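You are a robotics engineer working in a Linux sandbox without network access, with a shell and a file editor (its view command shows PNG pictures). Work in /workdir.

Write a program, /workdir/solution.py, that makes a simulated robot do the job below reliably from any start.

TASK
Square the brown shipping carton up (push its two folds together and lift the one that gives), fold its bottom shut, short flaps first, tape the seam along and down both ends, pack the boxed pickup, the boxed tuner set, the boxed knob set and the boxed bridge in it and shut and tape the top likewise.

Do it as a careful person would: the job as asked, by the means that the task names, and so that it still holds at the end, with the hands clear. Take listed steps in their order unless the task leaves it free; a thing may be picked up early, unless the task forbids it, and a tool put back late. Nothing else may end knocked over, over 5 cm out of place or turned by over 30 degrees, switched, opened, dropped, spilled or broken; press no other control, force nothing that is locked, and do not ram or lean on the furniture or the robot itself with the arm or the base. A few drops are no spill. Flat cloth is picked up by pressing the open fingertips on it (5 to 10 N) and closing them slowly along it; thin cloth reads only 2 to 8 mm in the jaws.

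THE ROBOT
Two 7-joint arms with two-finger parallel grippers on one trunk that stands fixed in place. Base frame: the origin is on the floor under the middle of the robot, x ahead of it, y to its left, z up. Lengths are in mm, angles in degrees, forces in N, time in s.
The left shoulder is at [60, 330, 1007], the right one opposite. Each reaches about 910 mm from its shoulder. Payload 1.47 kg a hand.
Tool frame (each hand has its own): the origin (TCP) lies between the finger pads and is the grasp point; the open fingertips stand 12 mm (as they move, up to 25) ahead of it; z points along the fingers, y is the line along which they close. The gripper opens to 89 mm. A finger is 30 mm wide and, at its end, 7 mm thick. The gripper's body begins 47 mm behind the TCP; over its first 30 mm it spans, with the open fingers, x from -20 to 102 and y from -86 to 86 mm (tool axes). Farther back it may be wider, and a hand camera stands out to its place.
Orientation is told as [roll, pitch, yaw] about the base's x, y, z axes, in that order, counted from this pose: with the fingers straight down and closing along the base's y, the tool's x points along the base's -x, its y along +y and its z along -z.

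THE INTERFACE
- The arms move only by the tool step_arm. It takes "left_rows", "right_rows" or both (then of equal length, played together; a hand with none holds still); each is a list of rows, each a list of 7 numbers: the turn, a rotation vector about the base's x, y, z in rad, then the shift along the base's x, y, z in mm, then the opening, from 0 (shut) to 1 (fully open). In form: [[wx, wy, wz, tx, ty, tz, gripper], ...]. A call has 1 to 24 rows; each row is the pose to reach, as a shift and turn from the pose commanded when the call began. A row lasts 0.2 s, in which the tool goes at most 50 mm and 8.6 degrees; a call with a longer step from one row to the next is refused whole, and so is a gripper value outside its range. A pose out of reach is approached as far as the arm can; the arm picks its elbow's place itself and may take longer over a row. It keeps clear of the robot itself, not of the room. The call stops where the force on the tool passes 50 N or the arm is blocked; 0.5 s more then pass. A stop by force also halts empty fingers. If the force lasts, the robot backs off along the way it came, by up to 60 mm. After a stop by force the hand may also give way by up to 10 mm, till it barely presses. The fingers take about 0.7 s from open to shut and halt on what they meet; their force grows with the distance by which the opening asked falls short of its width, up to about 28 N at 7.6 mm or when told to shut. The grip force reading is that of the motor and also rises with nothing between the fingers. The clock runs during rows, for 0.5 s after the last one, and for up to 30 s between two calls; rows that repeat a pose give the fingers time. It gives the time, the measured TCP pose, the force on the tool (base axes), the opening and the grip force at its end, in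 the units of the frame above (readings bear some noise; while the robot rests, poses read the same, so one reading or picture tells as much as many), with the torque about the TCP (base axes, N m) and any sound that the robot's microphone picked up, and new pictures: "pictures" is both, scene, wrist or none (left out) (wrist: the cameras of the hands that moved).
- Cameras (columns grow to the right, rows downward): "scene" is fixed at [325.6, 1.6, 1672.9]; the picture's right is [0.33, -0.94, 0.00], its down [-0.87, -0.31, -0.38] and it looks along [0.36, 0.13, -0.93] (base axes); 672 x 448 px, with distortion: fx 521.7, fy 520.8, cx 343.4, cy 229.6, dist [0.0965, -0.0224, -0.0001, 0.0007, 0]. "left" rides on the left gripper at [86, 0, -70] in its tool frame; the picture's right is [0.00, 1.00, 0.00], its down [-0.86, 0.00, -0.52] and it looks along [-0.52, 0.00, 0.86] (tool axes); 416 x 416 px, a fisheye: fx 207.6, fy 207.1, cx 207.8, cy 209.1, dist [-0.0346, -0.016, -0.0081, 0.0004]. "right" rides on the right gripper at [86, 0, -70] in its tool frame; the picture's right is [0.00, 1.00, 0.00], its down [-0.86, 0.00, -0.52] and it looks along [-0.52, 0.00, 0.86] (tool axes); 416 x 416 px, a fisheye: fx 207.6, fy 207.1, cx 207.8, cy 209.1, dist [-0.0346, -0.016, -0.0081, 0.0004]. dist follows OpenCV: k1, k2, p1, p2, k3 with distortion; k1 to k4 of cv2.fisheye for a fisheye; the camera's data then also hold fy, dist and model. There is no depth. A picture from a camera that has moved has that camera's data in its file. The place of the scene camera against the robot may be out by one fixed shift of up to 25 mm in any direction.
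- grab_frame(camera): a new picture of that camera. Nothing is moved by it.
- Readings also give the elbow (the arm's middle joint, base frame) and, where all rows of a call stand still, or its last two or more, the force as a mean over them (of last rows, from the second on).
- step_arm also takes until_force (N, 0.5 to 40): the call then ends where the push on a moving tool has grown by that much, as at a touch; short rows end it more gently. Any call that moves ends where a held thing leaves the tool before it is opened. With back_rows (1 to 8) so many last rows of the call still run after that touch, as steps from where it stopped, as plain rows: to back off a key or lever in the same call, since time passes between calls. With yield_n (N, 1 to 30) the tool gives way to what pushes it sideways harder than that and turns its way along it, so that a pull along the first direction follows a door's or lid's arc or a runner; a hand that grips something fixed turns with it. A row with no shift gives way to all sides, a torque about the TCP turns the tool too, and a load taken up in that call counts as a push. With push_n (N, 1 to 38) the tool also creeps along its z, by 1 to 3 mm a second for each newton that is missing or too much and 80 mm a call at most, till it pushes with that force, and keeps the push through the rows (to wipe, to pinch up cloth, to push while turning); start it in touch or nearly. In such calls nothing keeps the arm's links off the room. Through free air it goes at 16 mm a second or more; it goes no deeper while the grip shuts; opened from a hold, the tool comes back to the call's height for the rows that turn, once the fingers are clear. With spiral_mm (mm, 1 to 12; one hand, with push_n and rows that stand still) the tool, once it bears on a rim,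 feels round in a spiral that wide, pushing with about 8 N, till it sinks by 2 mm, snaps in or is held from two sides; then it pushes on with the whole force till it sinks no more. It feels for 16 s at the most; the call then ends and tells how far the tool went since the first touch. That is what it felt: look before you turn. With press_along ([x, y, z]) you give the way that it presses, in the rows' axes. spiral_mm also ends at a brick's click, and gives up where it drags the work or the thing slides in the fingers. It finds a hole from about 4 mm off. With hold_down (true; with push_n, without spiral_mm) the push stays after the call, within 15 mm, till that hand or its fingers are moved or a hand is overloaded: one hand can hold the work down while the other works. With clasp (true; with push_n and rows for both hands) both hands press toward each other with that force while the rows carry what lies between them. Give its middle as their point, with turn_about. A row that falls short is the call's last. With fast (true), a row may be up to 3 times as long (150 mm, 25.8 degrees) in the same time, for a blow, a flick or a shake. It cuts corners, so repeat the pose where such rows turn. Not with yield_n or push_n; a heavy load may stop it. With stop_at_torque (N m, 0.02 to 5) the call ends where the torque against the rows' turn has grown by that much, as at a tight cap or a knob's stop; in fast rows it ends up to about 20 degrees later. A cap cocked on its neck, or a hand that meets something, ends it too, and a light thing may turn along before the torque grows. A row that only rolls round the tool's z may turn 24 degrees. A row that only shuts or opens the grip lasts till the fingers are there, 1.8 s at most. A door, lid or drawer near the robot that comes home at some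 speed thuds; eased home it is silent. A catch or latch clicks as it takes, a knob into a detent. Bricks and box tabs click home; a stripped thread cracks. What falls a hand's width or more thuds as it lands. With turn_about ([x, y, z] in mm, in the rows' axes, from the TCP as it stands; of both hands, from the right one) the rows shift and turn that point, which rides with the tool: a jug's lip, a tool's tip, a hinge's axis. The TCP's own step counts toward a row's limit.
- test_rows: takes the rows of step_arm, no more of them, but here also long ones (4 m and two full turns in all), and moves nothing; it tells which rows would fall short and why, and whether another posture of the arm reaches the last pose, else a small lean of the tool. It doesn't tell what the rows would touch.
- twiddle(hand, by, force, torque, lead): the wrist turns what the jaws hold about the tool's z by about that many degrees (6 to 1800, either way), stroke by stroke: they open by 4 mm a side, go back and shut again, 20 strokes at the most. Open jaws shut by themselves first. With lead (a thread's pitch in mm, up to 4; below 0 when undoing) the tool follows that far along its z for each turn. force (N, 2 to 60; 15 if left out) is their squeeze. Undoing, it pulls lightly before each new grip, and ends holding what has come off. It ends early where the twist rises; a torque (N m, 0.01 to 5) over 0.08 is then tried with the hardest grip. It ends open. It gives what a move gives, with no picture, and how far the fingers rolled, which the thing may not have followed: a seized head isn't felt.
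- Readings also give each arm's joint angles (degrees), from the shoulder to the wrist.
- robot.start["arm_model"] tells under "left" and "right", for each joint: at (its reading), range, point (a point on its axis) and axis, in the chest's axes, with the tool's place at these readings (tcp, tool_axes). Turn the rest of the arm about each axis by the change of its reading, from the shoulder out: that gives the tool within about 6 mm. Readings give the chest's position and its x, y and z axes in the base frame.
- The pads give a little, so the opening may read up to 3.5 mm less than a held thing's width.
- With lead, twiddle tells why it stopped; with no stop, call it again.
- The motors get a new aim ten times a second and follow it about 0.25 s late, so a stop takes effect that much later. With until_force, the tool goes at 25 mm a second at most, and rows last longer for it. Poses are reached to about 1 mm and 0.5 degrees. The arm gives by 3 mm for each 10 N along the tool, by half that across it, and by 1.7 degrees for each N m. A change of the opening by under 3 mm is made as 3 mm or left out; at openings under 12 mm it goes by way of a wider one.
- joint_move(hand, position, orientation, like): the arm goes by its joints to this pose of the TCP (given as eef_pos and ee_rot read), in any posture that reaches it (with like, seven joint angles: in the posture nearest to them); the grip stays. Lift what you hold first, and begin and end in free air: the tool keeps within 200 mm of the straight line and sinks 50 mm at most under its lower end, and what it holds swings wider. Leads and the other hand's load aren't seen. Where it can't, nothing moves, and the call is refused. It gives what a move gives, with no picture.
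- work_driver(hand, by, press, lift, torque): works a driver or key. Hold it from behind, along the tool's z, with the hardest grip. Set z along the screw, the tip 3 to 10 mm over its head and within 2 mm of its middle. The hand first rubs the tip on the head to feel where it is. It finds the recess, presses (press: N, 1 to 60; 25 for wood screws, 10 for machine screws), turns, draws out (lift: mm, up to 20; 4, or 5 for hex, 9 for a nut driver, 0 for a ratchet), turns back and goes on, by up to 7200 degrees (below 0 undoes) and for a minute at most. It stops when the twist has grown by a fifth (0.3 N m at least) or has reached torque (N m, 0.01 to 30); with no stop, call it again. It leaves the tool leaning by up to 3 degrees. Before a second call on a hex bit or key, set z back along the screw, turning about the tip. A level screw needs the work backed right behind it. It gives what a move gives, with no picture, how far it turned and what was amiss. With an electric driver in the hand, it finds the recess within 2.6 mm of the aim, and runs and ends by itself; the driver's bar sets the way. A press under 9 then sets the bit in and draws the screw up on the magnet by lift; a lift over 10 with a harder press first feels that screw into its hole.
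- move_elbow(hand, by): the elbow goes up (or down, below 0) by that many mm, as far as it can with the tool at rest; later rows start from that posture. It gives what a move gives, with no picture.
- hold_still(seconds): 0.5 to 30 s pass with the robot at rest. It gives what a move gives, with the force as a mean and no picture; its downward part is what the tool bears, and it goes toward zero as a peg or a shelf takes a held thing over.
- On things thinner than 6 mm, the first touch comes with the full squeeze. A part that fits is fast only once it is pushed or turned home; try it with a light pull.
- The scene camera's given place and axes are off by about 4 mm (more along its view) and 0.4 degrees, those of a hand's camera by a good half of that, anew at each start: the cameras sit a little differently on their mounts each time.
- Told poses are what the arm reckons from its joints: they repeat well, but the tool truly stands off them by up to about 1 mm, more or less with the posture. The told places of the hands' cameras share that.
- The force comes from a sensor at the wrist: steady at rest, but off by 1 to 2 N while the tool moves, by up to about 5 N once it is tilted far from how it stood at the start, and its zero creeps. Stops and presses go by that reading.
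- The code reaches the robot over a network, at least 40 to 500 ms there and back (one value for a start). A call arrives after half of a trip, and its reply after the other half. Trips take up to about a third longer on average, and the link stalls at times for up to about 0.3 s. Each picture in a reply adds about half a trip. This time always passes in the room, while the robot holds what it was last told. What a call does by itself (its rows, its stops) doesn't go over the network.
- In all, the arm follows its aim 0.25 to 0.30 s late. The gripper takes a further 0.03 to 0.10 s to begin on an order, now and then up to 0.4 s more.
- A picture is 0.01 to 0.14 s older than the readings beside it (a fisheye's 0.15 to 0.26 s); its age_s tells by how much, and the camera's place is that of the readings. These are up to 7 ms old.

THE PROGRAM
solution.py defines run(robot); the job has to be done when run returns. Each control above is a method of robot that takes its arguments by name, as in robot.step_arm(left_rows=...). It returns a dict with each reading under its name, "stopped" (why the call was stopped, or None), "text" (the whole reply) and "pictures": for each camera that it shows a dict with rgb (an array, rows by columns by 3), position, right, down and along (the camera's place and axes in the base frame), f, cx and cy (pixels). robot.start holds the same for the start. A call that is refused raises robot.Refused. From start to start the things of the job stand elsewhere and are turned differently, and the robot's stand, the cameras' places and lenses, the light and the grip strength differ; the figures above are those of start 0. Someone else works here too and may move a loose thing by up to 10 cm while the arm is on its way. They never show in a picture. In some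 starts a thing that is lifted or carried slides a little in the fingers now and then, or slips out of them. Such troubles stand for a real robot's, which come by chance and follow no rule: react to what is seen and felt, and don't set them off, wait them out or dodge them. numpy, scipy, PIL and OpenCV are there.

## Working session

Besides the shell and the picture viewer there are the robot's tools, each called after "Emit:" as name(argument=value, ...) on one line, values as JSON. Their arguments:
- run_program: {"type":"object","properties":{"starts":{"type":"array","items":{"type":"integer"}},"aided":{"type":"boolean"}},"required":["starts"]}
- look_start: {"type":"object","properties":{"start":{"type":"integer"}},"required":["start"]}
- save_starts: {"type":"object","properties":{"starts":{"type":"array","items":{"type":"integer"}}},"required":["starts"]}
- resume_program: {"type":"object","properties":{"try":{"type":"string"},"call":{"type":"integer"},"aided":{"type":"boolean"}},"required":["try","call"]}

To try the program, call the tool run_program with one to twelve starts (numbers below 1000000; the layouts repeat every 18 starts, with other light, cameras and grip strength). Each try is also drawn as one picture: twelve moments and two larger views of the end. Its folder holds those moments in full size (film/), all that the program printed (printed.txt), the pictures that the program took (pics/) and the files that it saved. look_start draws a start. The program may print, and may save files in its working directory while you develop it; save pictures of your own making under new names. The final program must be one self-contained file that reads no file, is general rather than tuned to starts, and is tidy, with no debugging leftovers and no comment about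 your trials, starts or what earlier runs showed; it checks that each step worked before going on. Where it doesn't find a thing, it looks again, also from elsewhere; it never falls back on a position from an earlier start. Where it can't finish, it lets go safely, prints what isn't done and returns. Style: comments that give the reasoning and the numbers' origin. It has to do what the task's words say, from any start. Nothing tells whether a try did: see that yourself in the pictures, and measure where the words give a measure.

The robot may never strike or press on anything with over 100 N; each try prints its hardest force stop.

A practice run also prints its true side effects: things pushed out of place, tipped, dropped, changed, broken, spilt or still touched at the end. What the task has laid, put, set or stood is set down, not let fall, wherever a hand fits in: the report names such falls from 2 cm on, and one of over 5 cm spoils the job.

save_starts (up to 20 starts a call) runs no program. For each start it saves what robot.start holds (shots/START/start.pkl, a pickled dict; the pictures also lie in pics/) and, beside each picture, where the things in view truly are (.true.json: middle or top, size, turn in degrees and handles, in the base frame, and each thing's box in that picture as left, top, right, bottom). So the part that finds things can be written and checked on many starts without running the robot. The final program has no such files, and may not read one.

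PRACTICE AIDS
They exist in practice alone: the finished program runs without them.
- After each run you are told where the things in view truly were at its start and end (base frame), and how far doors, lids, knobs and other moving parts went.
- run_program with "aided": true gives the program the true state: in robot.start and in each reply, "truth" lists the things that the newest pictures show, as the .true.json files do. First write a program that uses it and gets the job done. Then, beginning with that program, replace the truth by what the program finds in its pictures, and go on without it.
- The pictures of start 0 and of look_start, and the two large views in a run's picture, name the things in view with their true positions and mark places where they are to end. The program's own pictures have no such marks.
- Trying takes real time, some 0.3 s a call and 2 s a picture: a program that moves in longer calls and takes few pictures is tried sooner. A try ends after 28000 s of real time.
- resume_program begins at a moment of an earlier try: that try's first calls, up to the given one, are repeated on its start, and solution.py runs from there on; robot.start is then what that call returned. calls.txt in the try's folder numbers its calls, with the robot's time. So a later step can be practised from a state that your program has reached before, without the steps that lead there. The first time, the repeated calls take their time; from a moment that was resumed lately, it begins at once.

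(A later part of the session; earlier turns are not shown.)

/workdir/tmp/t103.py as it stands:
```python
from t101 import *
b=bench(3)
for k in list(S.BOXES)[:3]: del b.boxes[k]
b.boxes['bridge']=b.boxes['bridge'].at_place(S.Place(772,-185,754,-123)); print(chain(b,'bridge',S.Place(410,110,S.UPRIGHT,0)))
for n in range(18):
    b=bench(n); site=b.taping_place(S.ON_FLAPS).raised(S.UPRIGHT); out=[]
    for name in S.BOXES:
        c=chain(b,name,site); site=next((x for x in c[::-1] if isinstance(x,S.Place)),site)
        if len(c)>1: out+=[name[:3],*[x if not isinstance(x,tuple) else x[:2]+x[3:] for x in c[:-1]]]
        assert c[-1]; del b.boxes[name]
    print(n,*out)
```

```bash
cd /workdir; cat mv.sh; grep -n -A14 "pack the tuner" runs/071_start509/dev.txt | cut -c1-220 | head -40; ./mv.sh 071_start509 335 400 q 200
```

```text
#!/bin/bash
# mv.sh run t0 t1 [q]
awk -v a=$2 -v b=$3 '$1>=a && $1<=b' /workdir/runs/$1/moves.txt | if [ -z "$4" ]; then sed -E 's/ q [-0-9 ]+/ /g'; else cat; fi | cut -c1-${5:-190}
44:== pack the tuner set 309.7
45-321 _ach.pack.fetch.approach.spot box tuner set (839, -33) turned -147 [0.8, 0.75, 0.53] err -0.2 -1.3 -2.0 t0.2
46-322 _ach.pack.fetch.approach.spot box tuner set (840, -34) turned -145 [0.81, 0.79, 0.53] err +0.4 -0.1 +0.3 t0.2
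47-331 _ach.pack.fetch.spot box tuner set (840, -66) turned -138 [0.79, 0.56, 0.55] err -1.6 +3.6 +6.6 t0.3
48-335 _ach.pack.fetch.approach.spot box tuner set (836, -66) turned -145 [0.79, 0.79, 0.53] err +1.6 +1.2 -0.5 t0.3
49-337 _ach.pack.fetch.approach.spot box tuner set (838, -64) turned -144 [0.8, 0.8, 0.51] err -1.0 +0.5 +0.6 t0.2
50-345 _ach.pack.fetch.spot box tuner set (826, -40) turned -140 [0.78, 0.5, 0.48] err -0.3 +0.0 -0.3 t0.4
51-354 _ach.pack.fetch.approach.spot box tuner set (828, -38) turned -140 [0.76, 0.76, 0.53] err -2.5 -0.3 +0.1 t0.3
52-356 _ach.pack.fetch.approach.spot box tuner set (827, -38) turned -140 [0.73, 0.72, 0.45] err -2.0 -0.5 +0.1 t0.3
53:!!! Trying to pack the tuner set: the left hand fell short of its pose.
54-!!! Letting go: the left hand fell short of its pose.
55-370 _ach.survey.spot gun  (621, -449) turned 2 [0.72, 0.71] err +1.6 -4.4 +1.8 t0.4
56-370 _ach.survey.spot box tuner set (822, -41) turned -140 [0.74, 0.73, 0.6] err -0.8 +1.0 +0.1 t0.4
57-370 _ach.survey.spot box knob set (820, -160) turned -88 [0.72, 0.72, 0.6] err -0.7 +2.0 +2.0 t0.5
58-370 _ach.survey.spot box bridge (806, -280) turned -61 [0.73, 0.72, 0.51] err +0.3 +2.1 +0.2 t0.5
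59-379 _ach.pack.fetch.approach.spot box tuner set (823, -40) turned -142 [0.77, 0.77, 0.5] err -2.1 +0.4 -1.8 t0.3
60-381 _ach.pack.fetch.approach.spot box tuner set (822, -41) turned -140 [0.77, 0.76, 0.51] err -1.1 +1.0 +0.1 t0.3
61-392 _ach.pack.fetch.spot box tuner set (766, 68) turned -137 [0.74, 0.53, 0.51] err -4.0 +1.3 -0.2 t0.4
62-398 _ach.pack.fetch.approach.spot box tuner set (765, 65) turned -137 [0.78, 0.78, 0.49] err -1.5 +3.2 +0.2 t0.3
63-400 _ach.pack.fetch.approach.spot box tuner set (765, 65) turned -137 [0.8, 0.79, 0.46] err -1.1 +2.9 -0.2 t0.3
64-409 _ach.pack.fetch.spot box tuner set (724, 100) turned -144 [0.78, 0.55, 0.51] err -2.0 +2.4 -0.4 t0.4
65-414 _ach.pack.fetch.approach.spot box tuner set (722, 102) turned -144 [0.79, 0.79, 0.55] err -1.7 -0.1 -0.4 t0.3
66-415 _ach.pack.fetch.approach.spot box tuner set (722, 103) turned -144 [0.79, 0.79, 0.6] err -1.7 -1.4 -0.4 t0.3
67-430 _ach.pack.stow.see carton  ((544, -61) turned -10, [0, 0]) [0.39, 0.38] err +3.1 -2.4 +0.7 z792 tilt90 backB=90 frontB=90 leftB=90 leftW=88 rightB=90 t0.7
335.2 approach:1864 |r 827 -71 890 F -0.3 0.3 -0.8 w0/21 q 22 54 -5 64 7 27 41  
336.7 approach:1864 |r 827 -71 838 F 0.1 0.2 0.5 w0/21 q 22 58 -4 65 8 22 40  
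338.3 fetch:2056 |r 825 -68 831 F 0.1 0.0 0.2 w0/21 q 26 59 -10 65 8 22 50  
340.2 slide_box:1624 |r 824 -68 802 F 0.1 0.1 0.4 w0/21 q 26 62 -10 64 8 19 50  
341.1 slide_box:1625 |r 824 -68 802 F -1.4 -0.7 3.9 w0/21 q 26 62 -10 64 8 19 50  
341.9 slide_box:1625 |r 825 -68 802 F -2.4 -1.0 4.9 w0/22 q 26 62 -10 64 8 19 50  
343.2 slide_box:1626 |r 812 -43 802 F -0.2 1.3 4.7 w0/21 q 29 61 -12 66 8 18 52  
345.3 slide_box:1627 |r 812 -45 1000 F 0.1 0.2 0.0 w0/21 q 26 47 -8 58 6 41 45  
349.9 park:2037 |r 467 -273 1024 F 0.0 0.2 -0.2 w89/0 q 15 -16 -15 126 17 68 90  
353.1 fetch:2053 |l 810 -32 1002 F -0.3 0.1 0.5 w0/19 q 26 49 -0 60 0 26 45  
354.5 approach:1864 |l 810 -32 889 F -0.6 -0.2 -0.7 w0/19 q 26 56 -0 66 1 13 45  
356.2 approach:1864 |l 809 -32 836 F -0.2 -0.2 -0.6 w0/19 q 26 62 -0 65 1 8 44  
357.4 fetch:2056 |l 811 -30 831 F -0.2 -0.1 -0.2 w0/19 q 26 63 -0 64 1 8 44  
359.4 slide_box:1624 |l 813 -30 805 F -0.3 -0.2 0.0 w0/19 q 26 66 -0 62 1 6 44  
360.3 slide_box:1625 |l 813 -30 805 F -0.5 -0.1 -0.4 w0/19 q 26 66 -0 62 1 6 44  
361.2 _check_reached:375 |l 813 -30 805 F -0.5 0.0 -0.2 w0/19 q 26 66 -0 62 1 6 44  
362.6 let_go:1788 |l 794 -23 816 F -0.1 -0.1 -0.3 w0/19 q 26 60 -0 72 1 3 44  
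363.5 _check_reached:375 |l 794 -23 816 F -0.2 0.1 -0.4 w0/19 q 26 60 -0 72 1 3 44  
365.0 let_go:1788 |l 778 -15 833 F -0.4 -0.2 -0.5 w0/19 q 26 54 -0 80 1 1 44  
367.2 rise:1799 |l 779 -15 957 F -0.4 -0.3 -0.4 w0/19 q 26 42 -1 79 2 14 44  
370.4 travel:1805 |l 520 200 1058 F 0.3 -0.1 0.1 w89/0 q 32 -0 -16 102 0 78 106 |r 520 -200 1060 F -0.1 0.1 0.1 w89/0 q 20 -0 -4 102 0 79 106  
374.1 park:2037 |r 467 -273 1023 F 0.3 0.2 0.0 w89/0 q 17 -16 -17 126 16 68 91  
376.9 fetch:2053 |l 792 -26 1000 F -0.1 -0.2 0.2 w0/21 q 27 50 -2 52 2 43 44  
379.0 approach:1864 |l 810 -35 891 F -0.4 0.0 -0.3 w0/21 q 27 62 -2 50 3 34 44  
381.2 approach:1864 |l 809 -35 837 F -0.4 -0.1 -0.2 w0/21 q 27 66 -2 51 3 28 44  
382.5 fetch:2056 |l 810 -34 831 F -0.1 -0.1 0.0 w0/21 q 27 66 -2 51 3 28 44  
384.4 slide_box:1624 |l 810 -34 802 F 0.0 -0.9 1.3 w0/22 q 27 70 -2 50 3 26 44  
385.2 slide_box:1625 |l 810 -34 802 F -1.8 0.1 3.8 w0/21 q 27 70 -2 49 3 26 44  
386.1 slide_box:1625 |l 810 -34 802 F -2.7 0.8 4.9 w0/20 q 27 70 -2 49 3 26 44  
390.5 slide_box:1626 |l 704 148 798 F -0.2 -0.1 -0.3 w0/21 q 3 38 14 110 4 -2 26  
392.4 slide_box:1627 |l 704 148 999 F 0.1 -0.2 -0.6 w0/21 q 2 17 14 104 6 25 29  
395.7 fetch:2053 |l 746 76 1000 F 0.3 0.5 0.0 w0/21 q 13 46 14 50 -12 70 4  
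397.8 approach:1864 |l 760 70 890 F 0.1 -0.2 -0.3 w0/22 q 13 52 13 59 -13 56 5  
```

```bash
cd /workdir && sed -n 1,45p runs/071_start419/dev.txt | cut -c1-220; ./mv.sh 071_start419 0 60 "" 200
```

```text
14 wake.survey.spot gun  (621, -443) turned 1 [0.72] err +4.5 -2.4 +3.9 t0.5
14 wake.survey.spot box pickup (673, 106) turned 1 [0.76, 0.51, 0.47] err -1.8 +2.0 +1.2 t0.7
14 wake.survey.spot box tuner set (841, -34) turned -144 [0.74] err -0.5 +0.2 +0.6 t0.4
14 wake.survey.spot box knob set (822, -159) turned -88 [0.74, 0.61, 0.54] err -2.2 +4.2 +1.6 t0.5
14 wake.survey.spot box bridge (808, -279) turned -60 [0.74, 0.46, 0.46] err +0.5 +4.7 +0.6 t0.5
14 wake.survey.spot flat  (579, -145) turned 5 [0.5, 0.41, 0.35] err +0.7 -0.5 +0.7 t0.5
== square the carton up 14.2
23 _ach.square.approach.spot flat  (579, -144) turned 5 [0.45, 0.43, 0.32] err -0.1 +0.0 +0.7 t0.5
!!! Trying to square the carton up: the folds slipped out of the fingers.
45 _ach.survey.spot gun  (620, -443) turned 1 [0.71, 0.7] err +3.8 -2.0 +3.9 t0.5
45 _ach.survey.spot box pickup (673, 106) turned 1 [0.76, 0.76, 0.51] err -1.8 +1.7 +1.2 t0.8
45 _ach.survey.spot box tuner set (841, -34) turned -145 [0.74, 0.74, 0.49] err -1.1 +0.5 +0.3 t0.5
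45 _ach.survey.spot box knob set (822, -159) turned -88 [0.74, 0.74, 0.61] err -1.9 +3.9 +2.0 t0.5
45 _ach.survey.spot box bridge (808, -279) turned -61 [0.74, 0.74, 0.45] err +0.2 +4.3 -0.3 t0.6
45 _ach.survey.spot flat  (583, -159) turned 5 [0.52, 0.5, 0.36] err +0.2 -1.4 +0.6 t0.7
51 _ach.stands.look.see carton  None [0.2, 0.19] true (500, -90) turned -85 z742 tilt0 leftW=2 t1.2
55 _ach.stands.look.see carton  None [0.21, 0.21] true (500, -90) turned -85 z742 tilt0 leftW=2 t0.7
!!! Trying to square the carton up: the carton is not to be seen as it should stand.
57 _ach.survey.spot gun  (621, -443) turned 1 [0.72, 0.69] err +4.5 -2.4 +3.7 t0.5
57 _ach.survey.spot box pickup (673, 106) turned 2 [0.75, 0.75, 0.51] err -1.8 +1.7 +1.6 t0.7
57 _ach.survey.spot box tuner set (840, -34) turned -145 [0.74, 0.74, 0.48] err -0.2 +0.5 +0.3 t0.5
57 _ach.survey.spot box knob set (822, -159) turned -88 [0.74, 0.74, 0.62] err -2.3 +4.0 +2.0 t0.5
57 _ach.survey.spot box bridge (808, -279) turned -62 [0.75, 0.74, 0.45] err +0.5 +4.3 -0.7 t0.6
57 _ach.survey.spot flat  (583, -158) turned 5 [0.52, 0.52, 0.36] err -0.0 -1.1 +0.7 t0.6
67 _ach.square.approach.spot flat  (583, -160) turned 5 [0.46, 0.45, 0.33] err -0.5 -2.4 +0.6 t0.5
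116 _ach.stands.look.see carton  ((551, -50) turned -7, [0, 0]) [0.34] err -1.0 -0.4 -0.6 z866 tilt90 leftW=89 t0.8
== fold the short bottom flaps 116.1
118 _ach.fold_short.look.see carton  ((551, -50) turned -6, [0, 0]) [0.34, 0.31] err -1.0 +0.4 -0.4 z866 tilt90 leftW=89 t1.4
154 _ach.creased.look.see carton  ((552, -47) turned -8, [60, 0]) [0.31, 0.29, 0.25] err -4.1 -0.3 -1.8 z866 tilt90 leftB=65 leftW=87 rightB=65 t2.2
154 _ach.creased.bends flap_angle far 66   t0.0
154 _ach.creased.bends flap_angle near 64   t0.0
== fold the long bottom flaps 154.2
178 _ach.creased.look.see carton  ((553, -49) turned -7, [88, 48]) [0.37, 0.3, 0.29] err -1.6 -3.5 -0.8 z866 tilt90 backB=52 frontB=43 leftB=88 leftW=88 rightB=89 t2.2
178 _ach.creased.bends flap_angle left 42   t0.0
178 _ach.creased.bends flap_angle right 52   t0.0
== tape the bottom 177.6
181 _ach.tape.look.see carton  ((553, -48) turned -7, [88, 48]) [0.37, 0.27] err -2.3 -1.7 -0.7 z866 tilt90 backB=52 frontB=43 leftB=88 leftW=88 rightB=89 t1.3
190 _ach.tape.see carton  ((551, -44) turned -8, [90, 90]) [0.34] err -4.4 +2.6 -2.0 z866 tilt90 backB=90 frontB=90 leftB=90 leftW=88 rightB=90 t0.6
196 _ach.tape.fetch_gun.approach.spot gun  (616, -441) turned -2 [0.78, 0.78] err +0.2 -0.1 +0.6 t0.3
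198 _ach.tape.fetch_gun.approach.spot gun  (616, -441) turned -2 [0.78, 0.78] err +0.3 -0.4 +0.8 t0.3
210   seat [-0.9 -0.3  2.5] [0.79] true [-0.8  0.   2.2] 0.3 y-17.1 roller err [-0.  -0.3 -0.7]
215   seat [-0.4 -1.   2.5] [0.68] true [-0.  0.  2.] 0.3 y-17.6 roller err [-0.3 -1.  -0.4]
217   seat [-0.4 -1.8  2.5] [0.74] true [0.1 0.  2. ] 0.4 y-17.7 roller err [-0.5 -1.8 -0.6]
230   seat [-0.4 -1.8  2.5] [0.78] true [0.7 0.  1.7] 0.2 y-17.6 roller err [-1.  -1.8 -0.1]
268   seat [0.5 0.7 2. ] [0.72] true [ 1.1 -0.   2. ] -0.8 y-17.2 roller err [-0.6  0.7 -1.3]
12.5 wake:1817 |l 520 200 1060 F -0.2 0.2 0.2 w89/0 |r 519 -199 1061 F 0.1 -0.4 0.9 w89/0 
14.2 travel:1805 |l 520 200 1060 F -0.2 0.1 0.1 w89/0 |r 520 -199 1060 F 0.0 -0.2 0.4 w89/0 
23.4 approach:1864 |l 570 -36 846 F 0.0 0.1 -0.2 w62/0 |r 588 -254 846 F -0.3 -0.2 0.6 w62/0 
26.3 square:1903 |l 562 58 784 F 0.3 0.0 0.2 w62/0 |r 595 -346 783 F 0.1 0.2 0.6 w62/0 
28.0 square_up:1251 |l 562 58 764 F 0.1 0.1 -0.1 w62/0 |r 595 -346 763 F 0.0 -0.2 0.5 w62/0 
29.9 square_up:1260 |l 566 48 763 F -4.9 21.3 6.3 w63/3 |r 594 -339 766 F 2.1 -20.2 0.5 w62/0 
30.9 square_up:1260 |l 566 48 763 F -5.8 25.6 7.4 w63/4 |r 594 -339 766 F 2.7 -25.9 0.7 w62/0 
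31.8 square_up:1260 |l 567 48 763 F -6.3 30.1 8.0 w63/4 |r 594 -339 766 F 2.7 -30.4 1.2 w62/0 
32.8 square_up:1260 |l 567 48 763 F -7.2 32.7 9.4 w63/4 |r 594 -339 766 F 3.6 -33.1 0.9 w62/0 
33.8 square_up:1260 |l 568 48 763 F -8.2 35.5 10.5 w63/5 |r 594 -339 767 F 3.0 -35.4 1.3 w62/0 
35.5 square_up:1265 |l 567 49 765 F 0.2 0.5 -0.1 w62/0 |r 595 -338 776 F -0.3 -0.8 0.4 w62/0 stopped in row 4 (left hand): the held thing left the tool; the commanded p
38.3 square_up:1265 |l 566 20 793 F -0.1 -0.1 0.2 w62/0 |r 592 -307 792 F -0.2 -0.5 0.4 w62/0 
39.8 let_go:1788 |l 565 20 818 F 0.0 0.2 0.0 w62/0 |r 592 -307 817 F -0.6 -0.2 0.5 w62/0 
42.0 rise:1799 |l 565 20 1033 F -0.3 0.0 0.6 w62/0 |r 592 -307 1033 F -0.4 -0.4 0.2 w62/0 
44.9 travel:1805 |l 521 199 1061 F 0.0 0.1 0.1 w89/0 |r 520 -200 1060 F -0.4 -0.2 0.6 w89/0 
51.1 travel:1805 |l 561 48 1082 F -0.7 0.1 0.7 w89/0 |r 540 -150 1082 F -0.2 -0.4 0.6 w89/0 
54.8 travel:1805 |l 521 200 1060 F -0.1 -0.3 -0.1 w89/0 |r 520 -200 1061 F -0.1 -0.6 0.2 w89/0 
57.0 travel:1805 |l 521 199 1060 F -0.1 0.1 0.0 w89/0 |r 520 -200 1061 F -0.4 -0.4 0.3 w89/0 
```

```bash
cd /workdir && grep -n -A24 "== pack the bridge" runs/071_start430/dev.txt | cut -c1-220; ./mv.sh 071_start430 480 520 "" 200
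```

```text
72:== pack the bridge 489.6
73-499 _ach.pack.fetch.approach.spot box bridge (779, -303) turned -93 [0.79, 0.79, 0.52] err -1.0 +1.7 -1.0 t0.2
74-500 _ach.pack.fetch.approach.spot box bridge (779, -303) turned -91 [0.79, 0.5, 0.48] err -0.9 +2.0 +0.7 t0.2
75-!!! Trying to pack the bridge: the right hand does not feel the surface where it was seen.
76-514 _ach.survey.spot gun  (624, -452) turned 4 [0.74, 0.73] err +2.7 -4.0 +2.4 t0.4
77-514 _ach.survey.spot box bridge (729, -296) turned -92 [0.74, 0.51, 0.48] err -0.3 +2.3 -0.2 t0.5
78-521 _ach.pack.fetch.approach.spot box bridge (728, -298) turned -93 [0.77, 0.77, 0.46] err +1.6 +1.3 -0.6 t0.2
79-523 _ach.pack.fetch.approach.spot box bridge (728, -296) turned -93 [0.78, 0.78, 0.6] err -0.2 +1.1 -0.6 t0.2
80-534 _ach.pack.stow.see carton  ((556, -49) turned -5, [0, 0]) [0.4] err +4.4 -1.4 +2.4 z792 tilt90 backB=90 frontB=90 leftB=90 leftW=88 rightB=90 t0.5
81-551 _ach.packed.see carton  ((554, -49) turned -5, [0, 0]) [0.4] err +3.4 +0.5 +1.3 z792 tilt90 backB=90 frontB=90 frontT=-2 leftB=90 leftW=88 rightB=90 t0.7
82-   packed bridge [0.78, 0.59] ('+1.2 +0.0 -0.0', 797.0, 0)
83-== fold the short top flaps 550.9
84-555 _ach.fold_short.look.see carton  ((554, -50) turned -5, [0, 0]) [0.36, 0.32] err +2.7 -1.0 +1.4 z792 tilt90 backB=90 frontB=90 frontT=-2 leftB=90 leftW=88 rightB=90 t1.1
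85-588 _ach.creased.look.see carton  ((552, -50) turned -6, [60, 0]) [0.37, 0.32, 0.26] err +2.1 -0.7 +0.3 z792 tilt90 backB=90 frontB=90 frontT=-2 leftB=90 leftT=57 leftW=88 rightB=90 rightT=58 t1.6
86-588 _ach.creased.bends flap_angle far 58   t0.0
87-588 _ach.creased.bends flap_angle near 58   t0.0
88-== fold the long top flaps 588.2
89-611 _ach.creased.look.see carton  ((551, -51) turned -5, [88, 48]) [0.4, 0.31, 0.3] err +1.2 -2.2 +0.7 z792 tilt90 backB=90 backT=52 frontB=90 frontT=43 leftB=90 leftT=88 leftW=88 rightB=90 rightT=89 t1.5
90-611 _ach.creased.bends flap_angle left 42   t0.0
91-611 _ach.creased.bends flap_angle right 52   t0.0
92-== tape the top 610.6
93-614 _ach.tape.look.see carton  ((552, -51) turned -6, [88, 48]) [0.39, 0.29] err +1.9 -2.2 +0.4 z792 tilt90 backB=90 backT=52 frontB=90 frontT=43 leftB=90 leftT=88 leftW=88 rightB=90 rightT=89 t1.0
94-621 _ach.tape.see carton  ((556, -49) turned -5, [90, 90]) [0.38] err +5.6 +0.3 +0.9 z792 tilt90 backB=90 backT=88 frontB=90 frontT=89 leftB=90 leftT=90 leftW=88 rightB=90 rightT=90 t0.4
95-626 _ach.tape.fetch_gun.approach.spot gun  (623, -448) turned 2 [0.78, 0.78] err +1.4 +0.8 +0.2 t0.3
96-628 _ach.tape.fetch_gun.approach.spot gun  (622, -447) turned 2 [0.79, 0.79] err +0.7 +1.2 +0.2 t0.3
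481.1 set_box:1688 |r 584 -51 835 F 0.4 0.1 -0.8 w44/16 
482.1 set_box:1689 |r 594 -52 831 F 0.2 0.0 -0.8 w44/16 
483.7 set_box:1690 |r 594 -51 819 F 0.3 -0.4 0.5 w44/15 stopped in row 5 (right hand): the force on the tool changed by as much as 
484.8 set_box:1696 |r 594 -51 819 F 0.2 -0.3 -0.2 w49/0 
486.1 set_box:1697 |r 594 -52 844 F 0.1 0.1 0.1 w49/0 
487.1 set_box:1699 |r 593 -51 843 F 0.2 0.3 -0.3 w27/0 
489.6 set_box:1703 |r 584 -51 1000 F 0.0 0.3 -0.8 w27/0 
496.7 fetch:2053 |r 766 -294 1000 F 0.4 0.2 -0.3 w0/23 
497.8 fetch:2053 |r 774 -304 1000 F 0.3 -0.2 -0.5 w0/23 
499.0 approach:1864 |r 774 -304 892 F 0.5 0.2 0.8 w0/23 
500.5 approach:1864 |r 774 -304 829 F 0.4 0.1 0.3 w0/23 
501.8 fetch:2056 |r 773 -303 824 F 0.1 0.0 -0.3 w0/22 
503.7 slide_box:1624 |r 773 -304 793 F 0.0 -0.2 -0.2 w0/22 
504.5 slide_box:1625 |r 773 -304 791 F 0.4 0.1 -0.2 w0/23 
505.4 slide_box:1625 |r 773 -304 789 F 0.2 0.3 -0.2 w0/23 
506.2 slide_box:1625 |r 773 -304 785 F 0.0 0.1 0.0 w0/23 
507.1 slide_box:1625 |r 773 -304 783 F 0.3 -0.1 -0.4 w0/23 
508.7 let_go:1788 |r 766 -304 808 F 0.1 -0.3 0.0 w0/23 
510.3 rise:1799 |r 766 -304 959 F 0.3 -0.1 0.1 w0/23 
513.7 travel:1805 |l 520 200 1060 F 0.1 0.2 -0.2 w89/0 |r 520 -200 1059 F 0.5 0.4 0.0 w89/0 
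516.3 park:2037 |l 518 187 1023 F 0.2 0.0 -0.4 w89/0 
519.0 fetch:2053 |r 719 -312 1001 F -0.1 0.1 0.0 w68/0 
```

```bash
cd /workdir && cat tmp/t101.py; diff <(sed -n '/def pull/,/return best_of/p' tmp/p2_old.py) <(sed -n '/def pull/,/return best_of/p' src/p2_plan.py); time ./py tmp/t103.py
```

```text
from t98 import *
def show(w):
    if not w: return None
    h,p,q=w; return (h[0],round(np.degrees(np.arccos(-p.R[2,2]))),round(S.stretch(h,p)),round(S.posture(h,p)[5]),q and (q.p-p.p)[:2].round().astype(int).tolist())
def chain(b,name,site):
    out=[]
    for _ in range(6):
        w=b.way_to(name,site)
        if not w:
            site=b.packing_place(name,site); out.append(site)
            if not site: return out
            continue
        out.append(show(w))
        if not w[2]: return out
        box=b.boxes[name]; b.boxes[name]=box.at_place(S.Place(*(box.c+w[2].p-w[1].p),box.yaw))
    return out+[None]
if __name__=='__main__':
  n,name=5,'tuner set'
  for x,y in [(840,-35),(898,-50),(880,-40),(900,0),(910,-30),(920,-60),(925,0),(890,40),(900,-90)]:
    b=bench(n); del b.boxes['pickup']
    box=b.boxes[name]=b.boxes[name].at_place(S.Place(x,y,757,-146)); site=S.Place(545,-55,S.UPRIGHT,-9)
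    print(x,y,*chain(b,name,site))
1,2c1,8
<     def pull(self, name, carton, leans, least_gap):
<         """(hand, first pose, last pose) to slide a box to where it can be grasped, or None."""
---
>     def pull(self, name, carton, neat):
>         """(hand, first pose, last pose) to slide a box to where it can be grasped, or None.
> 
>         A remote box is at first only drawn nearer, for the hand leans too far there to pass the carton.
>         """
>         def remote(place):
>             return min(norm(from_shoulder(hand, place.c)[:2]) for hand in HANDS) > 820
> 
12,17c18,25
<             grasp = inside and tight > least_gap and self.pick(box.at_place(goal), carton, leans)
<             if grasp and grasp[0] > 6:
<                 goals.append((0.1 * far - min(grasp[0], 20) + 2 * max(0, 6 - tight), goal))
<         for _, goal in sorted(goals, key=lambda g: g[0])[:12]:
<             ways = []
<             for hand, lean, heading in itertools.product(HANDS, (0, 15, 25, 35, 45), range(-135, 136, 45)):
---
>             if inside and (tight > 6 or not neat) and not remote(goal):
>                 room = tight + 7 if remote(box) else (self.pick(box.at_place(goal), carton, neat) or [0])[0]
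>                 if room > 6:
>                     goals.append((0.1 * far - min(room, 20) + 2 * max(0, 6 - tight), goal))
>         ways = []
>         for cost, goal in sorted(goals, key=lambda g: g[0])[:12]:
>             for hand, lean, heading, off in itertools.product(HANDS, (0, 15, 25, 35, 45, 55), range(-135, 136, 45),
>                                                               (0,) if neat else (0, long / 2 - 22)):
20,21c28,30
<                 poses = [touching(place.at(z=high / 2), Z, R, 0.0) for place in (box, goal)]
<                 if max(stretch(hand, pose) for pose in poses) < 632:
---
>                 first = touching(box.at(math.copysign(off, home @ box.e), 0, high / 2), Z, R, 0.0)
>                 poses = [shifted(first, share * (goal.c - box.c)) for share in (0, 0.5, 1)]
>                 if max(stretch(hand, pose) for pose in poses) < (632 if neat else 638):
25,36c34,37
<                     ways.append((min(room, 25) - 0.2 * lean - 0.02 * abs(heading) + 2 * bend, room, hand, poses))
<             if ways:
<                 _, room, hand, poses = max(ways, key=lambda w: w[0])
<                 if room > 5:
<                     return (hand, *poses)
<         return None
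< 
< 
< def find_bench(views):
<     mat = find_mat(views)
<     # Without the leaflet in sight, nothing is planned far beyond the mat.
<     return mat and Bench(mat, find_leaflet(views, mat) or Place(*mat.at(MAT_DEEP + 50), 0))
---
>                     if room > 5:
>                         merit = min(room, 25) + 2 * bend - 0.2 * lean - 0.02 * abs(heading) - 2 * off - cost
>                         ways.append(((hand, first, poses[-1]), merit))
>         return best_of(ways, -math.inf)
[('r', 25, 543, 20, [-23, -19]), ('r', 0, 614, 61, None)]
0 tun ('l', 25, 29, [-69, 58]) bri ('r', 25, 36, [-113, -41])
1 kno ('l', 15, 40, [5, 30])
2
3
4 tun ('r', 15, 48, [-60, 0])
5 tun ('r', 35, 22, [-15, -26]) ('l', 45, 8, [-31, 177]) ('l', 15, 48, [-46, 39]) kno ('r', 25, 29, [-85, -31]) bri ('r', 15, 43, [-46, 39])
6 pic ('l', 15, 39, [-5, 30]) tun ('r', 15, 40, [-23, -19])
7 tun ('l', 25, 34, [-31, 177]) kno ('r', 15, 43, [-28, 10]) bri ('r', 15, 39, [-46, 39])
8 kno ('l', 25, 38, [-75, 130]) bri ('r', 15, 49, [-56, 21])
9
10 tun ('r', 15, 46, [-10, 59])
11 tun ('l', 15, 49, [-46, 39]) kno ('r', 15, 45, [-10, -59])
12 tun ('l', 15, 41, [-69, 58]) bri ('r', 15, 44, [-46, 39])
13
14 kno ('l', 15, 45, [-23, 19])
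15 kno ('r', 15, 43, [-56, -21])
16 tun ('l', 35, 19, [-105, 182]) kno ('r', 15, 49, [-56, -21]) bri ('r', 15, 38, [-15, 26])
17 tun ('l', 15, 49, [-56, 21]) kno ('r', 25, 36, [-105, -182]) bri ('r', 15, 49, [-56, -21])
real	1m6.134s
user	0m47.232s
sys	0m0.310s
```

```bash
cd /workdir && cat src/p0_head.py
```

```text
"""Set up a shipping carton, tape its bottom, pack four boxes and tape its top.

Lengths are in mm, angles in degrees and forces in N, all in the base frame.
A carton's own axes are e (along the seam, away from the robot) and u (across
it, to the left). Sizes of the carton, the gun, the boxes and the hand were
measured on the things themselves; where they stand is always taken from
pictures.
"""
import contextlib
import itertools
import math
import re
from collections import namedtuple
from functools import partial

import cv2
import numpy as np
from scipy import ndimage
from scipy.spatial.transform import Rotation

X, Y, Z = np.eye(3)
HANDS = {'left': 1, 'right': -1}        # the side of the robot that each is on
OTHER = {'left': 'right', 'right': 'left'}
TABLE = 740.0

# The carton. Flaps hinge on the middle of the 3.5 mm board.
BOARD = 3.5
HALF_LONG, HALF_WIDE, HALF_HIGH = 108.75, 78.25, 50.5   # outside of the walls
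LONG_HINGE, LONG_RISE, LONG_FLAP = 76.5, 51.0, 75.0
SHORT_HINGE, SHORT_RISE, SHORT_FLAP = 107.0, 47.0, 77.0
LID = LONG_RISE + BOARD / 2             # middle of the walls to a shut end
ON_FLAPS = TABLE + LONG_RISE + LONG_FLAP    # height of that middle, bottom up
UPRIGHT = TABLE + LID                       # and standing on the taped bottom
FLOOR = TABLE + 7.5                         # two layers of flaps
FLAT_DEEP, FLAT_WIDE = 126.0, 180.0         # half sizes when it lies flat

# The boxes in the order of packing: size, and the end of the carton they go to.
# Two stacks of equal height (64 mm) leave the most room under the short flaps.
BOXES = {'pickup': ((90, 52, 36), -1), 'tuner set': ((100, 50, 34), 1),
         'knob set': ((75, 45, 30), 1), 'bridge': ((88, 48, 28), -1)}

# The gun, in the axes of the hand that holds it (x to its tip, y to the
# roller's side, z across it), from the grip just behind the roll.
GUN_HALF = 29.0
ROLLER, ROLLER_RADIUS = np.array([183.5, 33.5, 0.0]), 12.0
ROLL, ROLL_RADIUS = np.array([79.5, -26.5, 0.0]), 55.0
HUB = ROLL - 25.5 * Z                   # the middle of the roll's face that the camera sees
HANDLE_END, HANDLE_HALF = -112.0, 12.0


class Trouble(Exception):
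    """A step didn't work; the message says what was seen or felt."""


class FellShort(Trouble):
    """An arm didn't reach its pose, though nothing was in its way."""


class Dropped(Trouble):
    """A held thing left the fingers."""

    def __init__(self, message, where):
        super().__init__(message)
        self.where = where


# ------------------------------------------------------------------ geometry

def sin(degrees):
    return math.sin(math.radians(degrees))


def cos(degrees):
    return math.cos(math.radians(degrees))


def wrap(degrees, period=360):
    return (degrees + period / 2) % period - period / 2


def bearing(v):
    return math.degrees(math.atan2(v[1], v[0]))


def norm(v):
    return float(np.linalg.norm(v))


def unit(v):
    return np.asarray(v, float) / norm(v)


def turn(axis, degrees):
    return Rotation.from_rotvec(unit(axis) * math.radians(degrees)).as_matrix()


def rotation_vector(R):
    return Rotation.from_matrix(R).as_rotvec()


def axes(z, x):
    """The orientation with this z axis and its x as near to `x` as can be."""
    z = unit(z)
    x = unit(x - z * (x @ z))
    return np.column_stack([x, np.cross(z, x), z])


class Place:
    """Where a thing stands on the table: its middle and its turn about z."""

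    def __init__(self, x, y, z, yaw):
        self.c, self.yaw = np.array([x, y, z], float), float(yaw)
        self.e = np.array([cos(yaw), sin(yaw), 0.0])
        self.u = np.cross(Z, self.e)
        self.R = np.column_stack([self.e, self.u, Z])

    def __repr__(self):
        return '(%.0f, %.0f) turned %.0f' % (*self.c[:2], self.yaw)

    def at(self, e=0.0, u=0.0, z=0.0):
        return self.c + self.R @ (e, u, z)

    def raised(self, z):
        return Place(*self.c[:2], z, self.yaw)

    def towards(self, other, share):
        return Place(*(self.c + share * (other.c - self.c)), self.yaw + share * (other.yaw - self.yaw))

    def off(self, other):
        """About how far its corners lie from those at the other place."""
        return norm((self.c - other.c)[:2]) + abs(wrap(self.yaw - other.yaw, 180))

    def corners(self, *half):
        return self.c + np.array(list(itertools.product(*((-h, h) for h in half)))) @ self.R.T

    def gap(self, points, *half):
        """Least distance of the points from a block here (below 0: inside)."""
        over = np.abs((points - self.c) @ self.R)[:, :len(half)] - half
        outside = np.linalg.norm(np.maximum(over, 0), axis=1)
        return float((outside + np.minimum(over.max(axis=1), 0)).min())


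class Box(Place):
    """One of the boxes as it rests: its size along e, u and z, and whether its printed top is up."""

    def __init__(self, name, size, printed, place):
        super().__init__(*place.c, place.yaw)
        self.name, self.size, self.printed = name, np.array(size, float), printed

    def at_place(self, place):
        return Box(self.name, self.size, self.printed, place)


# ------------------------------------------------------------------ the hand

Pose = namedtuple('Pose', 'p R grip', defaults=[None])     # grip None: as it is
JAWS = 89.0
PAD = 15.0      # half the width of a finger


def tip_length(grip):
    """The fingertips swing forward as the jaws close."""
    return float(np.interp(grip, [0, 0.35, 0.7, 1], [25, 24.5, 21.5, 12]))


def leaning(camera_side, lean=0.0, up=Z):
    """Fingers against `up`, the wrist leaning over to the camera's side."""
    side = unit(camera_side)
    return axes(-cos(lean) * up - sin(lean) * side, side)


def tips(point, R, grip, edge=0.0):
    """The fingers' ends at `point`; `edge` picks a place across their width."""
    return Pose(point - R @ (edge, 0, tip_length(grip)), R, grip)


def touching(point, normal, R, grip):
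    """The foremost edge of the fingers on the plane through `point`."""
    ahead = PAD * abs(normal @ R[:, 0]) + (JAWS / 2 * grip + 7) * abs(normal @ R[:, 1])
    return tips(point + ahead * normal, R, grip)


def shifted(pose, by, grip=None):
    return Pose(pose.p + by, pose.R, pose.grip if grip is None else grip)


def moved_with(pose, old, new):
    """A pose planned for a thing at `old`, for the same thing at `new`."""
    R = turn(Z, wrap(new.yaw - old.yaw, 180))
    return Pose(new.c + R @ (pose.p - old.c), R @ pose.R, pose.grip)


def hand_outline(pose):
    """Points on the outside of the hand and the wrist."""
    w = pose.grip * JAWS
    rings = [(15, w / 2 + 7, tip_length(pose.grip)), (15, w / 2 + 13, -15), (8, 52 + 0.42 * w, -50),
             (30, 54, -50), (34, 54, -105), (37, 54, -160), (42, 42, -205), (48, 48, -250)]
    points = [(i * x, j * y, z) for x, y, z in rings for i in (-1, 0, 1) for j in (-1, 0, 1)]
    camera = itertools.product((75, 110), (-13, 13), (-63, -97))
    plug = itertools.product((-58,), (-15, 15), (-80, -118))
    return pose.p + np.array([*points, *camera, *plug]) @ pose.R.T


def from_shoulder(hand, point):
    return point - (60, 330 * HANDS[hand], 1007)


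def stretch(hand, pose):
    """Distance from the shoulder to the wrist; the straight arm makes 649.

    The wrist lies 247 behind the TCP and 76 to the side, which the arm turns
    to the shoulder (both from the arm's model).
    """
    z = pose.R[:, 2]
    v = from_shoulder(hand, pose.p - 247 * z)
    return math.hypot(v @ z, norm(np.cross(v, z)) - 76)


def within_reach(hand, pose):
    """The pose, drawn towards the shoulder as far as the reach needs."""
    home = -unit(from_shoulder(hand, pose.p) * (1, 1, 0))
    while stretch(hand, pose) > 632:
        pose = shifted(pose, 5 * home)
    return pose


def posture(hand, pose):
    """The joint angles that give a pose with the elbow straight up.

    From the arm's model: upper arm and forearm are 297.7 and 351.2 long and
    cranked by 10.2 and 12.7 degrees. The side to which the wrist's offset points
    depends on the forearm's direction, so a few rounds are needed.
    """
    side, x, z = HANDS[hand], pose.R[:, 0], pose.R[:, 2]
    flange = from_shoulder(hand, pose.p - 247 * z)
    forearm = unit(flange) - 0.7 * Z
    for _ in range(4):
        offset = unit(forearm - z * (forearm @ z))
        wrist = flange - 76 * offset
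        reach, out = min(max(norm(wrist), 60), 648), unit(wrist * (1, 1, 0))
        at_shoulder, at_wrist = (math.degrees(math.acos((a * a + reach ** 2 - b * b) / (2 * a * reach)))
                                 for a, b in ((297.7, 351.2), (351.2, 297.7)))
        shoulder = bearing((wrist[2], wrist @ out)) - at_shoulder - 10.2
        elbow = at_shoulder + at_wrist + 22.9
        forearm = sin(shoulder + elbow) * out + cos(shoulder + elbow) * Z
    across = np.array([-out[1], out[0], 0])
    under = cos(shoulder + elbow) * out - sin(shoulder + elbow) * Z
    return [-side * bearing(out), shoulder, 0, elbow, -side * bearing((z @ under, z @ across)),
            math.degrees(math.acos(np.clip(forearm @ z, -1, 1))), side * bearing((x @ offset, pose.R[:, 1] @ offset))]


def strain(hand, pose):
    """Degrees by which a pose comes near the joints' limits or the wrist's singularity."""
    _, shoulder, _, elbow, roll, bend, spin = posture(hand, pose)
    return sum(max(0, over) for over in (-50 - shoulder, elbow - 168, abs(roll) - 155, 16 - bend, abs(spin) - 160,
                                         (stretch(hand, pose) - 610) / 2))


def twist(hand, pose):
    """The camera's side seen from the shoulder: the last joint's angle (limit 175)."""
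    return wrap(bearing(pose.R[:, 0]) - bearing(from_shoulder(hand, pose.p)))


class Arms:
    """Turns lists of poses into rows, and keeps track of what was commanded."""

    def __init__(self, robot):
        self.robot, self.now = robot, robot.start
        self.heard = ''
        self.holding = dict.fromkeys(HANDS)     # the name of what each hand holds,
        self.shut_to = dict.fromkeys(HANDS)     # and the width that it read
        self.clasping = False
        self.sent = {h: self.pose(h) for h in HANDS}
        self.aim = dict(self.sent)      # differs from `sent` only after a stop

    def pose(self, hand):
        turned = Rotation.from_euler('xyz', self.now[hand + '_ee_rot'], degrees=True).as_matrix()
        return Pose(np.array(self.now[hand + '_eef_pos'], float), turned @ np.diag([-1.0, 1.0, -1.0]),
                    min(1.0, self.width(hand) / JAWS))

    def force(self, hand):
        return np.array(self.now[hand + '_ft_force'], float)

    def width(self, hand):
        return self.now[hand + '_grip_width']

    def _call(self, control, **args):
        try:
            self.now = control(**args)
        except self.robot.Refused as refusal:
            raise Trouble('refused: %s' % refusal) from refusal

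    def _rows(self, ways, mm, degrees):
        """Even steps along the ways; both hands reach each of their poses together."""
        last = {h: self.sent[h] for h in ways}
        rows = []
        for i in range(max(map(len, ways.values()))):
            goal = {h: way[min(i, len(way) - 1)] for h, way in ways.items()}
            # No move opens a hand that holds something.
            goal = {h: Pose(g.p, g.R, last[h].grip if g.grip is None or self.holding[h] else g.grip) for h, g in goal.items()}
            spin = {h: rotation_vector(goal[h].R @ last[h].R.T) for h in ways}
            count = max(1, *(math.ceil(max(norm(goal[h].p - last[h].p) / mm,
                                           math.degrees(norm(spin[h])) / degrees)) for h in ways))
            for share in np.arange(1, count + 1) / count:
                rows.append({h: Pose(last[h].p + share * (goal[h].p - last[h].p),
                                     Rotation.from_rotvec(share * spin[h]).as_matrix() @ last[h].R,
                                     goal[h].grip) for h in ways})
            last = goal
        return rows

    def _send(self, rows, until):
        args = {h + '_rows': [[*map(float, rotation_vector(row[h].R @ self.sent[h].R.T)),
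                               *map(float, row[h].p - self.sent[h].p), float(row[h].grip)]
                              for row in rows] for h in rows[0]}
        if until:
            args['until_force'] = until
        before = {h: self.pose(h) for h in HANDS}
        self._call(self.robot.step_arm, **args)
        self.heard += ' '.join(re.findall(r'heard:.*', self.now['text']))
        stopped = self.now['stopped']
        row = re.search(r'row (\d+)', stopped or '')
        done = min(int(row.group(1)), len(rows)) if row else len(rows)
        for h, pose in rows[done - 1].items():
            self.sent[h] = self.aim[h] = pose
        if stopped:
            # A stop sets the command of both hands to where they then were.
            for h in HANDS:
                there = self.pose(h) if h in rows[0] else before[h]
                self.sent[h] = Pose(there.p, there.R, self.sent[h].grip)
                if h in rows[0]:
                    self.aim[h] = self.sent[h]
        return stopped, done

    def move(self, mm=40, degrees=8, until=None, **ways):
        """Move the named hands through their poses, `mm` and `degrees` a row.

        With `until`, a push of that many N ends the move; tells if it did.
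        """
        ways = {h: [way] if isinstance(way, Pose) else way for h, way in ways.items()}
        self.heard = ''
        rows = self._rows(ways, mm, degrees) if ways else []
        while rows:
            stopped, done = self._send(rows[:24], until)
            self._check_held(stopped or '')
            if stopped:
                self._restore([h for h in HANDS if h not in ways])
                if until and 'as was asked' in stopped:
                    return True
                if 'left the tool' not in stopped:
                    raise Trouble(stopped)
                # That stop also comes when an empty hand just ends a push.
                rows = self._rows({h: [row[h] for row in rows[done - 1:]] for h in ways}, max(mm, 10), degrees)
            else:
                self._check_reached(ways)
                rows = rows[done:]
        return False

    def _restore(self, hands):
        """Give a hand that was bearing on something its push back after a stop."""
        for h in hands:
            if norm(self.aim[h].p - self.sent[h].p) > 1.5:
                self._send(self._rows({h: [self.aim[h]]}, 10, 4), None)

    def _check_held(self, stopped):
        for h, thing in self.holding.items():
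            if thing and ('left the tool' in stopped and h + ' hand' in stopped or self.width(h) < self.shut_to[h] - 2.5):
                self.holding[h] = None
                raise Dropped('the %s left the %s hand' % (thing, h), self.pose(h).p)

    def _check_reached(self, hands):
        def short():        # an arm gives by 0.6 mm for each N at the most
            return [h for h in hands if norm(self.pose(h).p - self.sent[h].p) > 5 + 0.9 * norm(self.force(h))]

        if short():         # it may only be late
            self._send([{h: self.sent[h] for h in hands}], None)
        for h in short():
            self.sent[h] = self.aim[h] = self.pose(h)._replace(grip=self.sent[h].grip)
            raise FellShort('the %s hand fell short of its pose' % h)

    def both(self, way, **options):
        """Move both hands alike; `way` gives the poses for side 1 (left) or -1."""
        return self.move(**{h: way(side) for h, side in HANDS.items()}, **options)

    def grip(self, hand, grip):
        self.move(**{hand: shifted(self.aim[hand], 0, grip)})
        self.shut_to[hand] = self.width(hand)

    def swing(self, hand, goal):
        """The way to `goal` within reach, turning the wrist round the side that its joint allows."""
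        start, way = self.aim[hand], []
        turned = twist(hand, goal) - twist(hand, start)
        count = math.ceil(max(abs(turned) / 31, norm(goal.p - start.p) / 155))
        for share in np.arange(1, count) / max(count, 1):
            p = start.p + share * (goal.p - start.p)
            heading = twist(hand, start) + share * turned + bearing(from_shoulder(hand, p))
            z = start.R[:, 2] + share * (goal.R[:, 2] - start.R[:, 2])
            way.append(within_reach(hand, Pose(p, axes(z, turn(Z, heading) @ X), goal.grip)))
        return way + [goal]

    def elbow_up(self, hand):
        """Undo the drift of the posture, which rows alone let grow, at the pose held."""
        pose = self.aim[hand]
        if np.abs(np.subtract(self.now[hand + '_joint angles'], posture(hand, pose))).max() > 25:
            self.joint_move(hand, pose)

    def joint_move(self, hand, pose):
        angles = Rotation.from_matrix(pose.R @ np.diag([-1.0, 1.0, -1.0])).as_euler('xyz', degrees=True)
        self._call(self.robot.joint_move, hand=hand, position=pose.p.tolist(), orientation=angles.tolist(),
                   like=[float(a) for a in posture(hand, pose)])
        self.sent[hand] = self.aim[hand] = self.pose(hand)._replace(grip=self.sent[hand].grip)
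```

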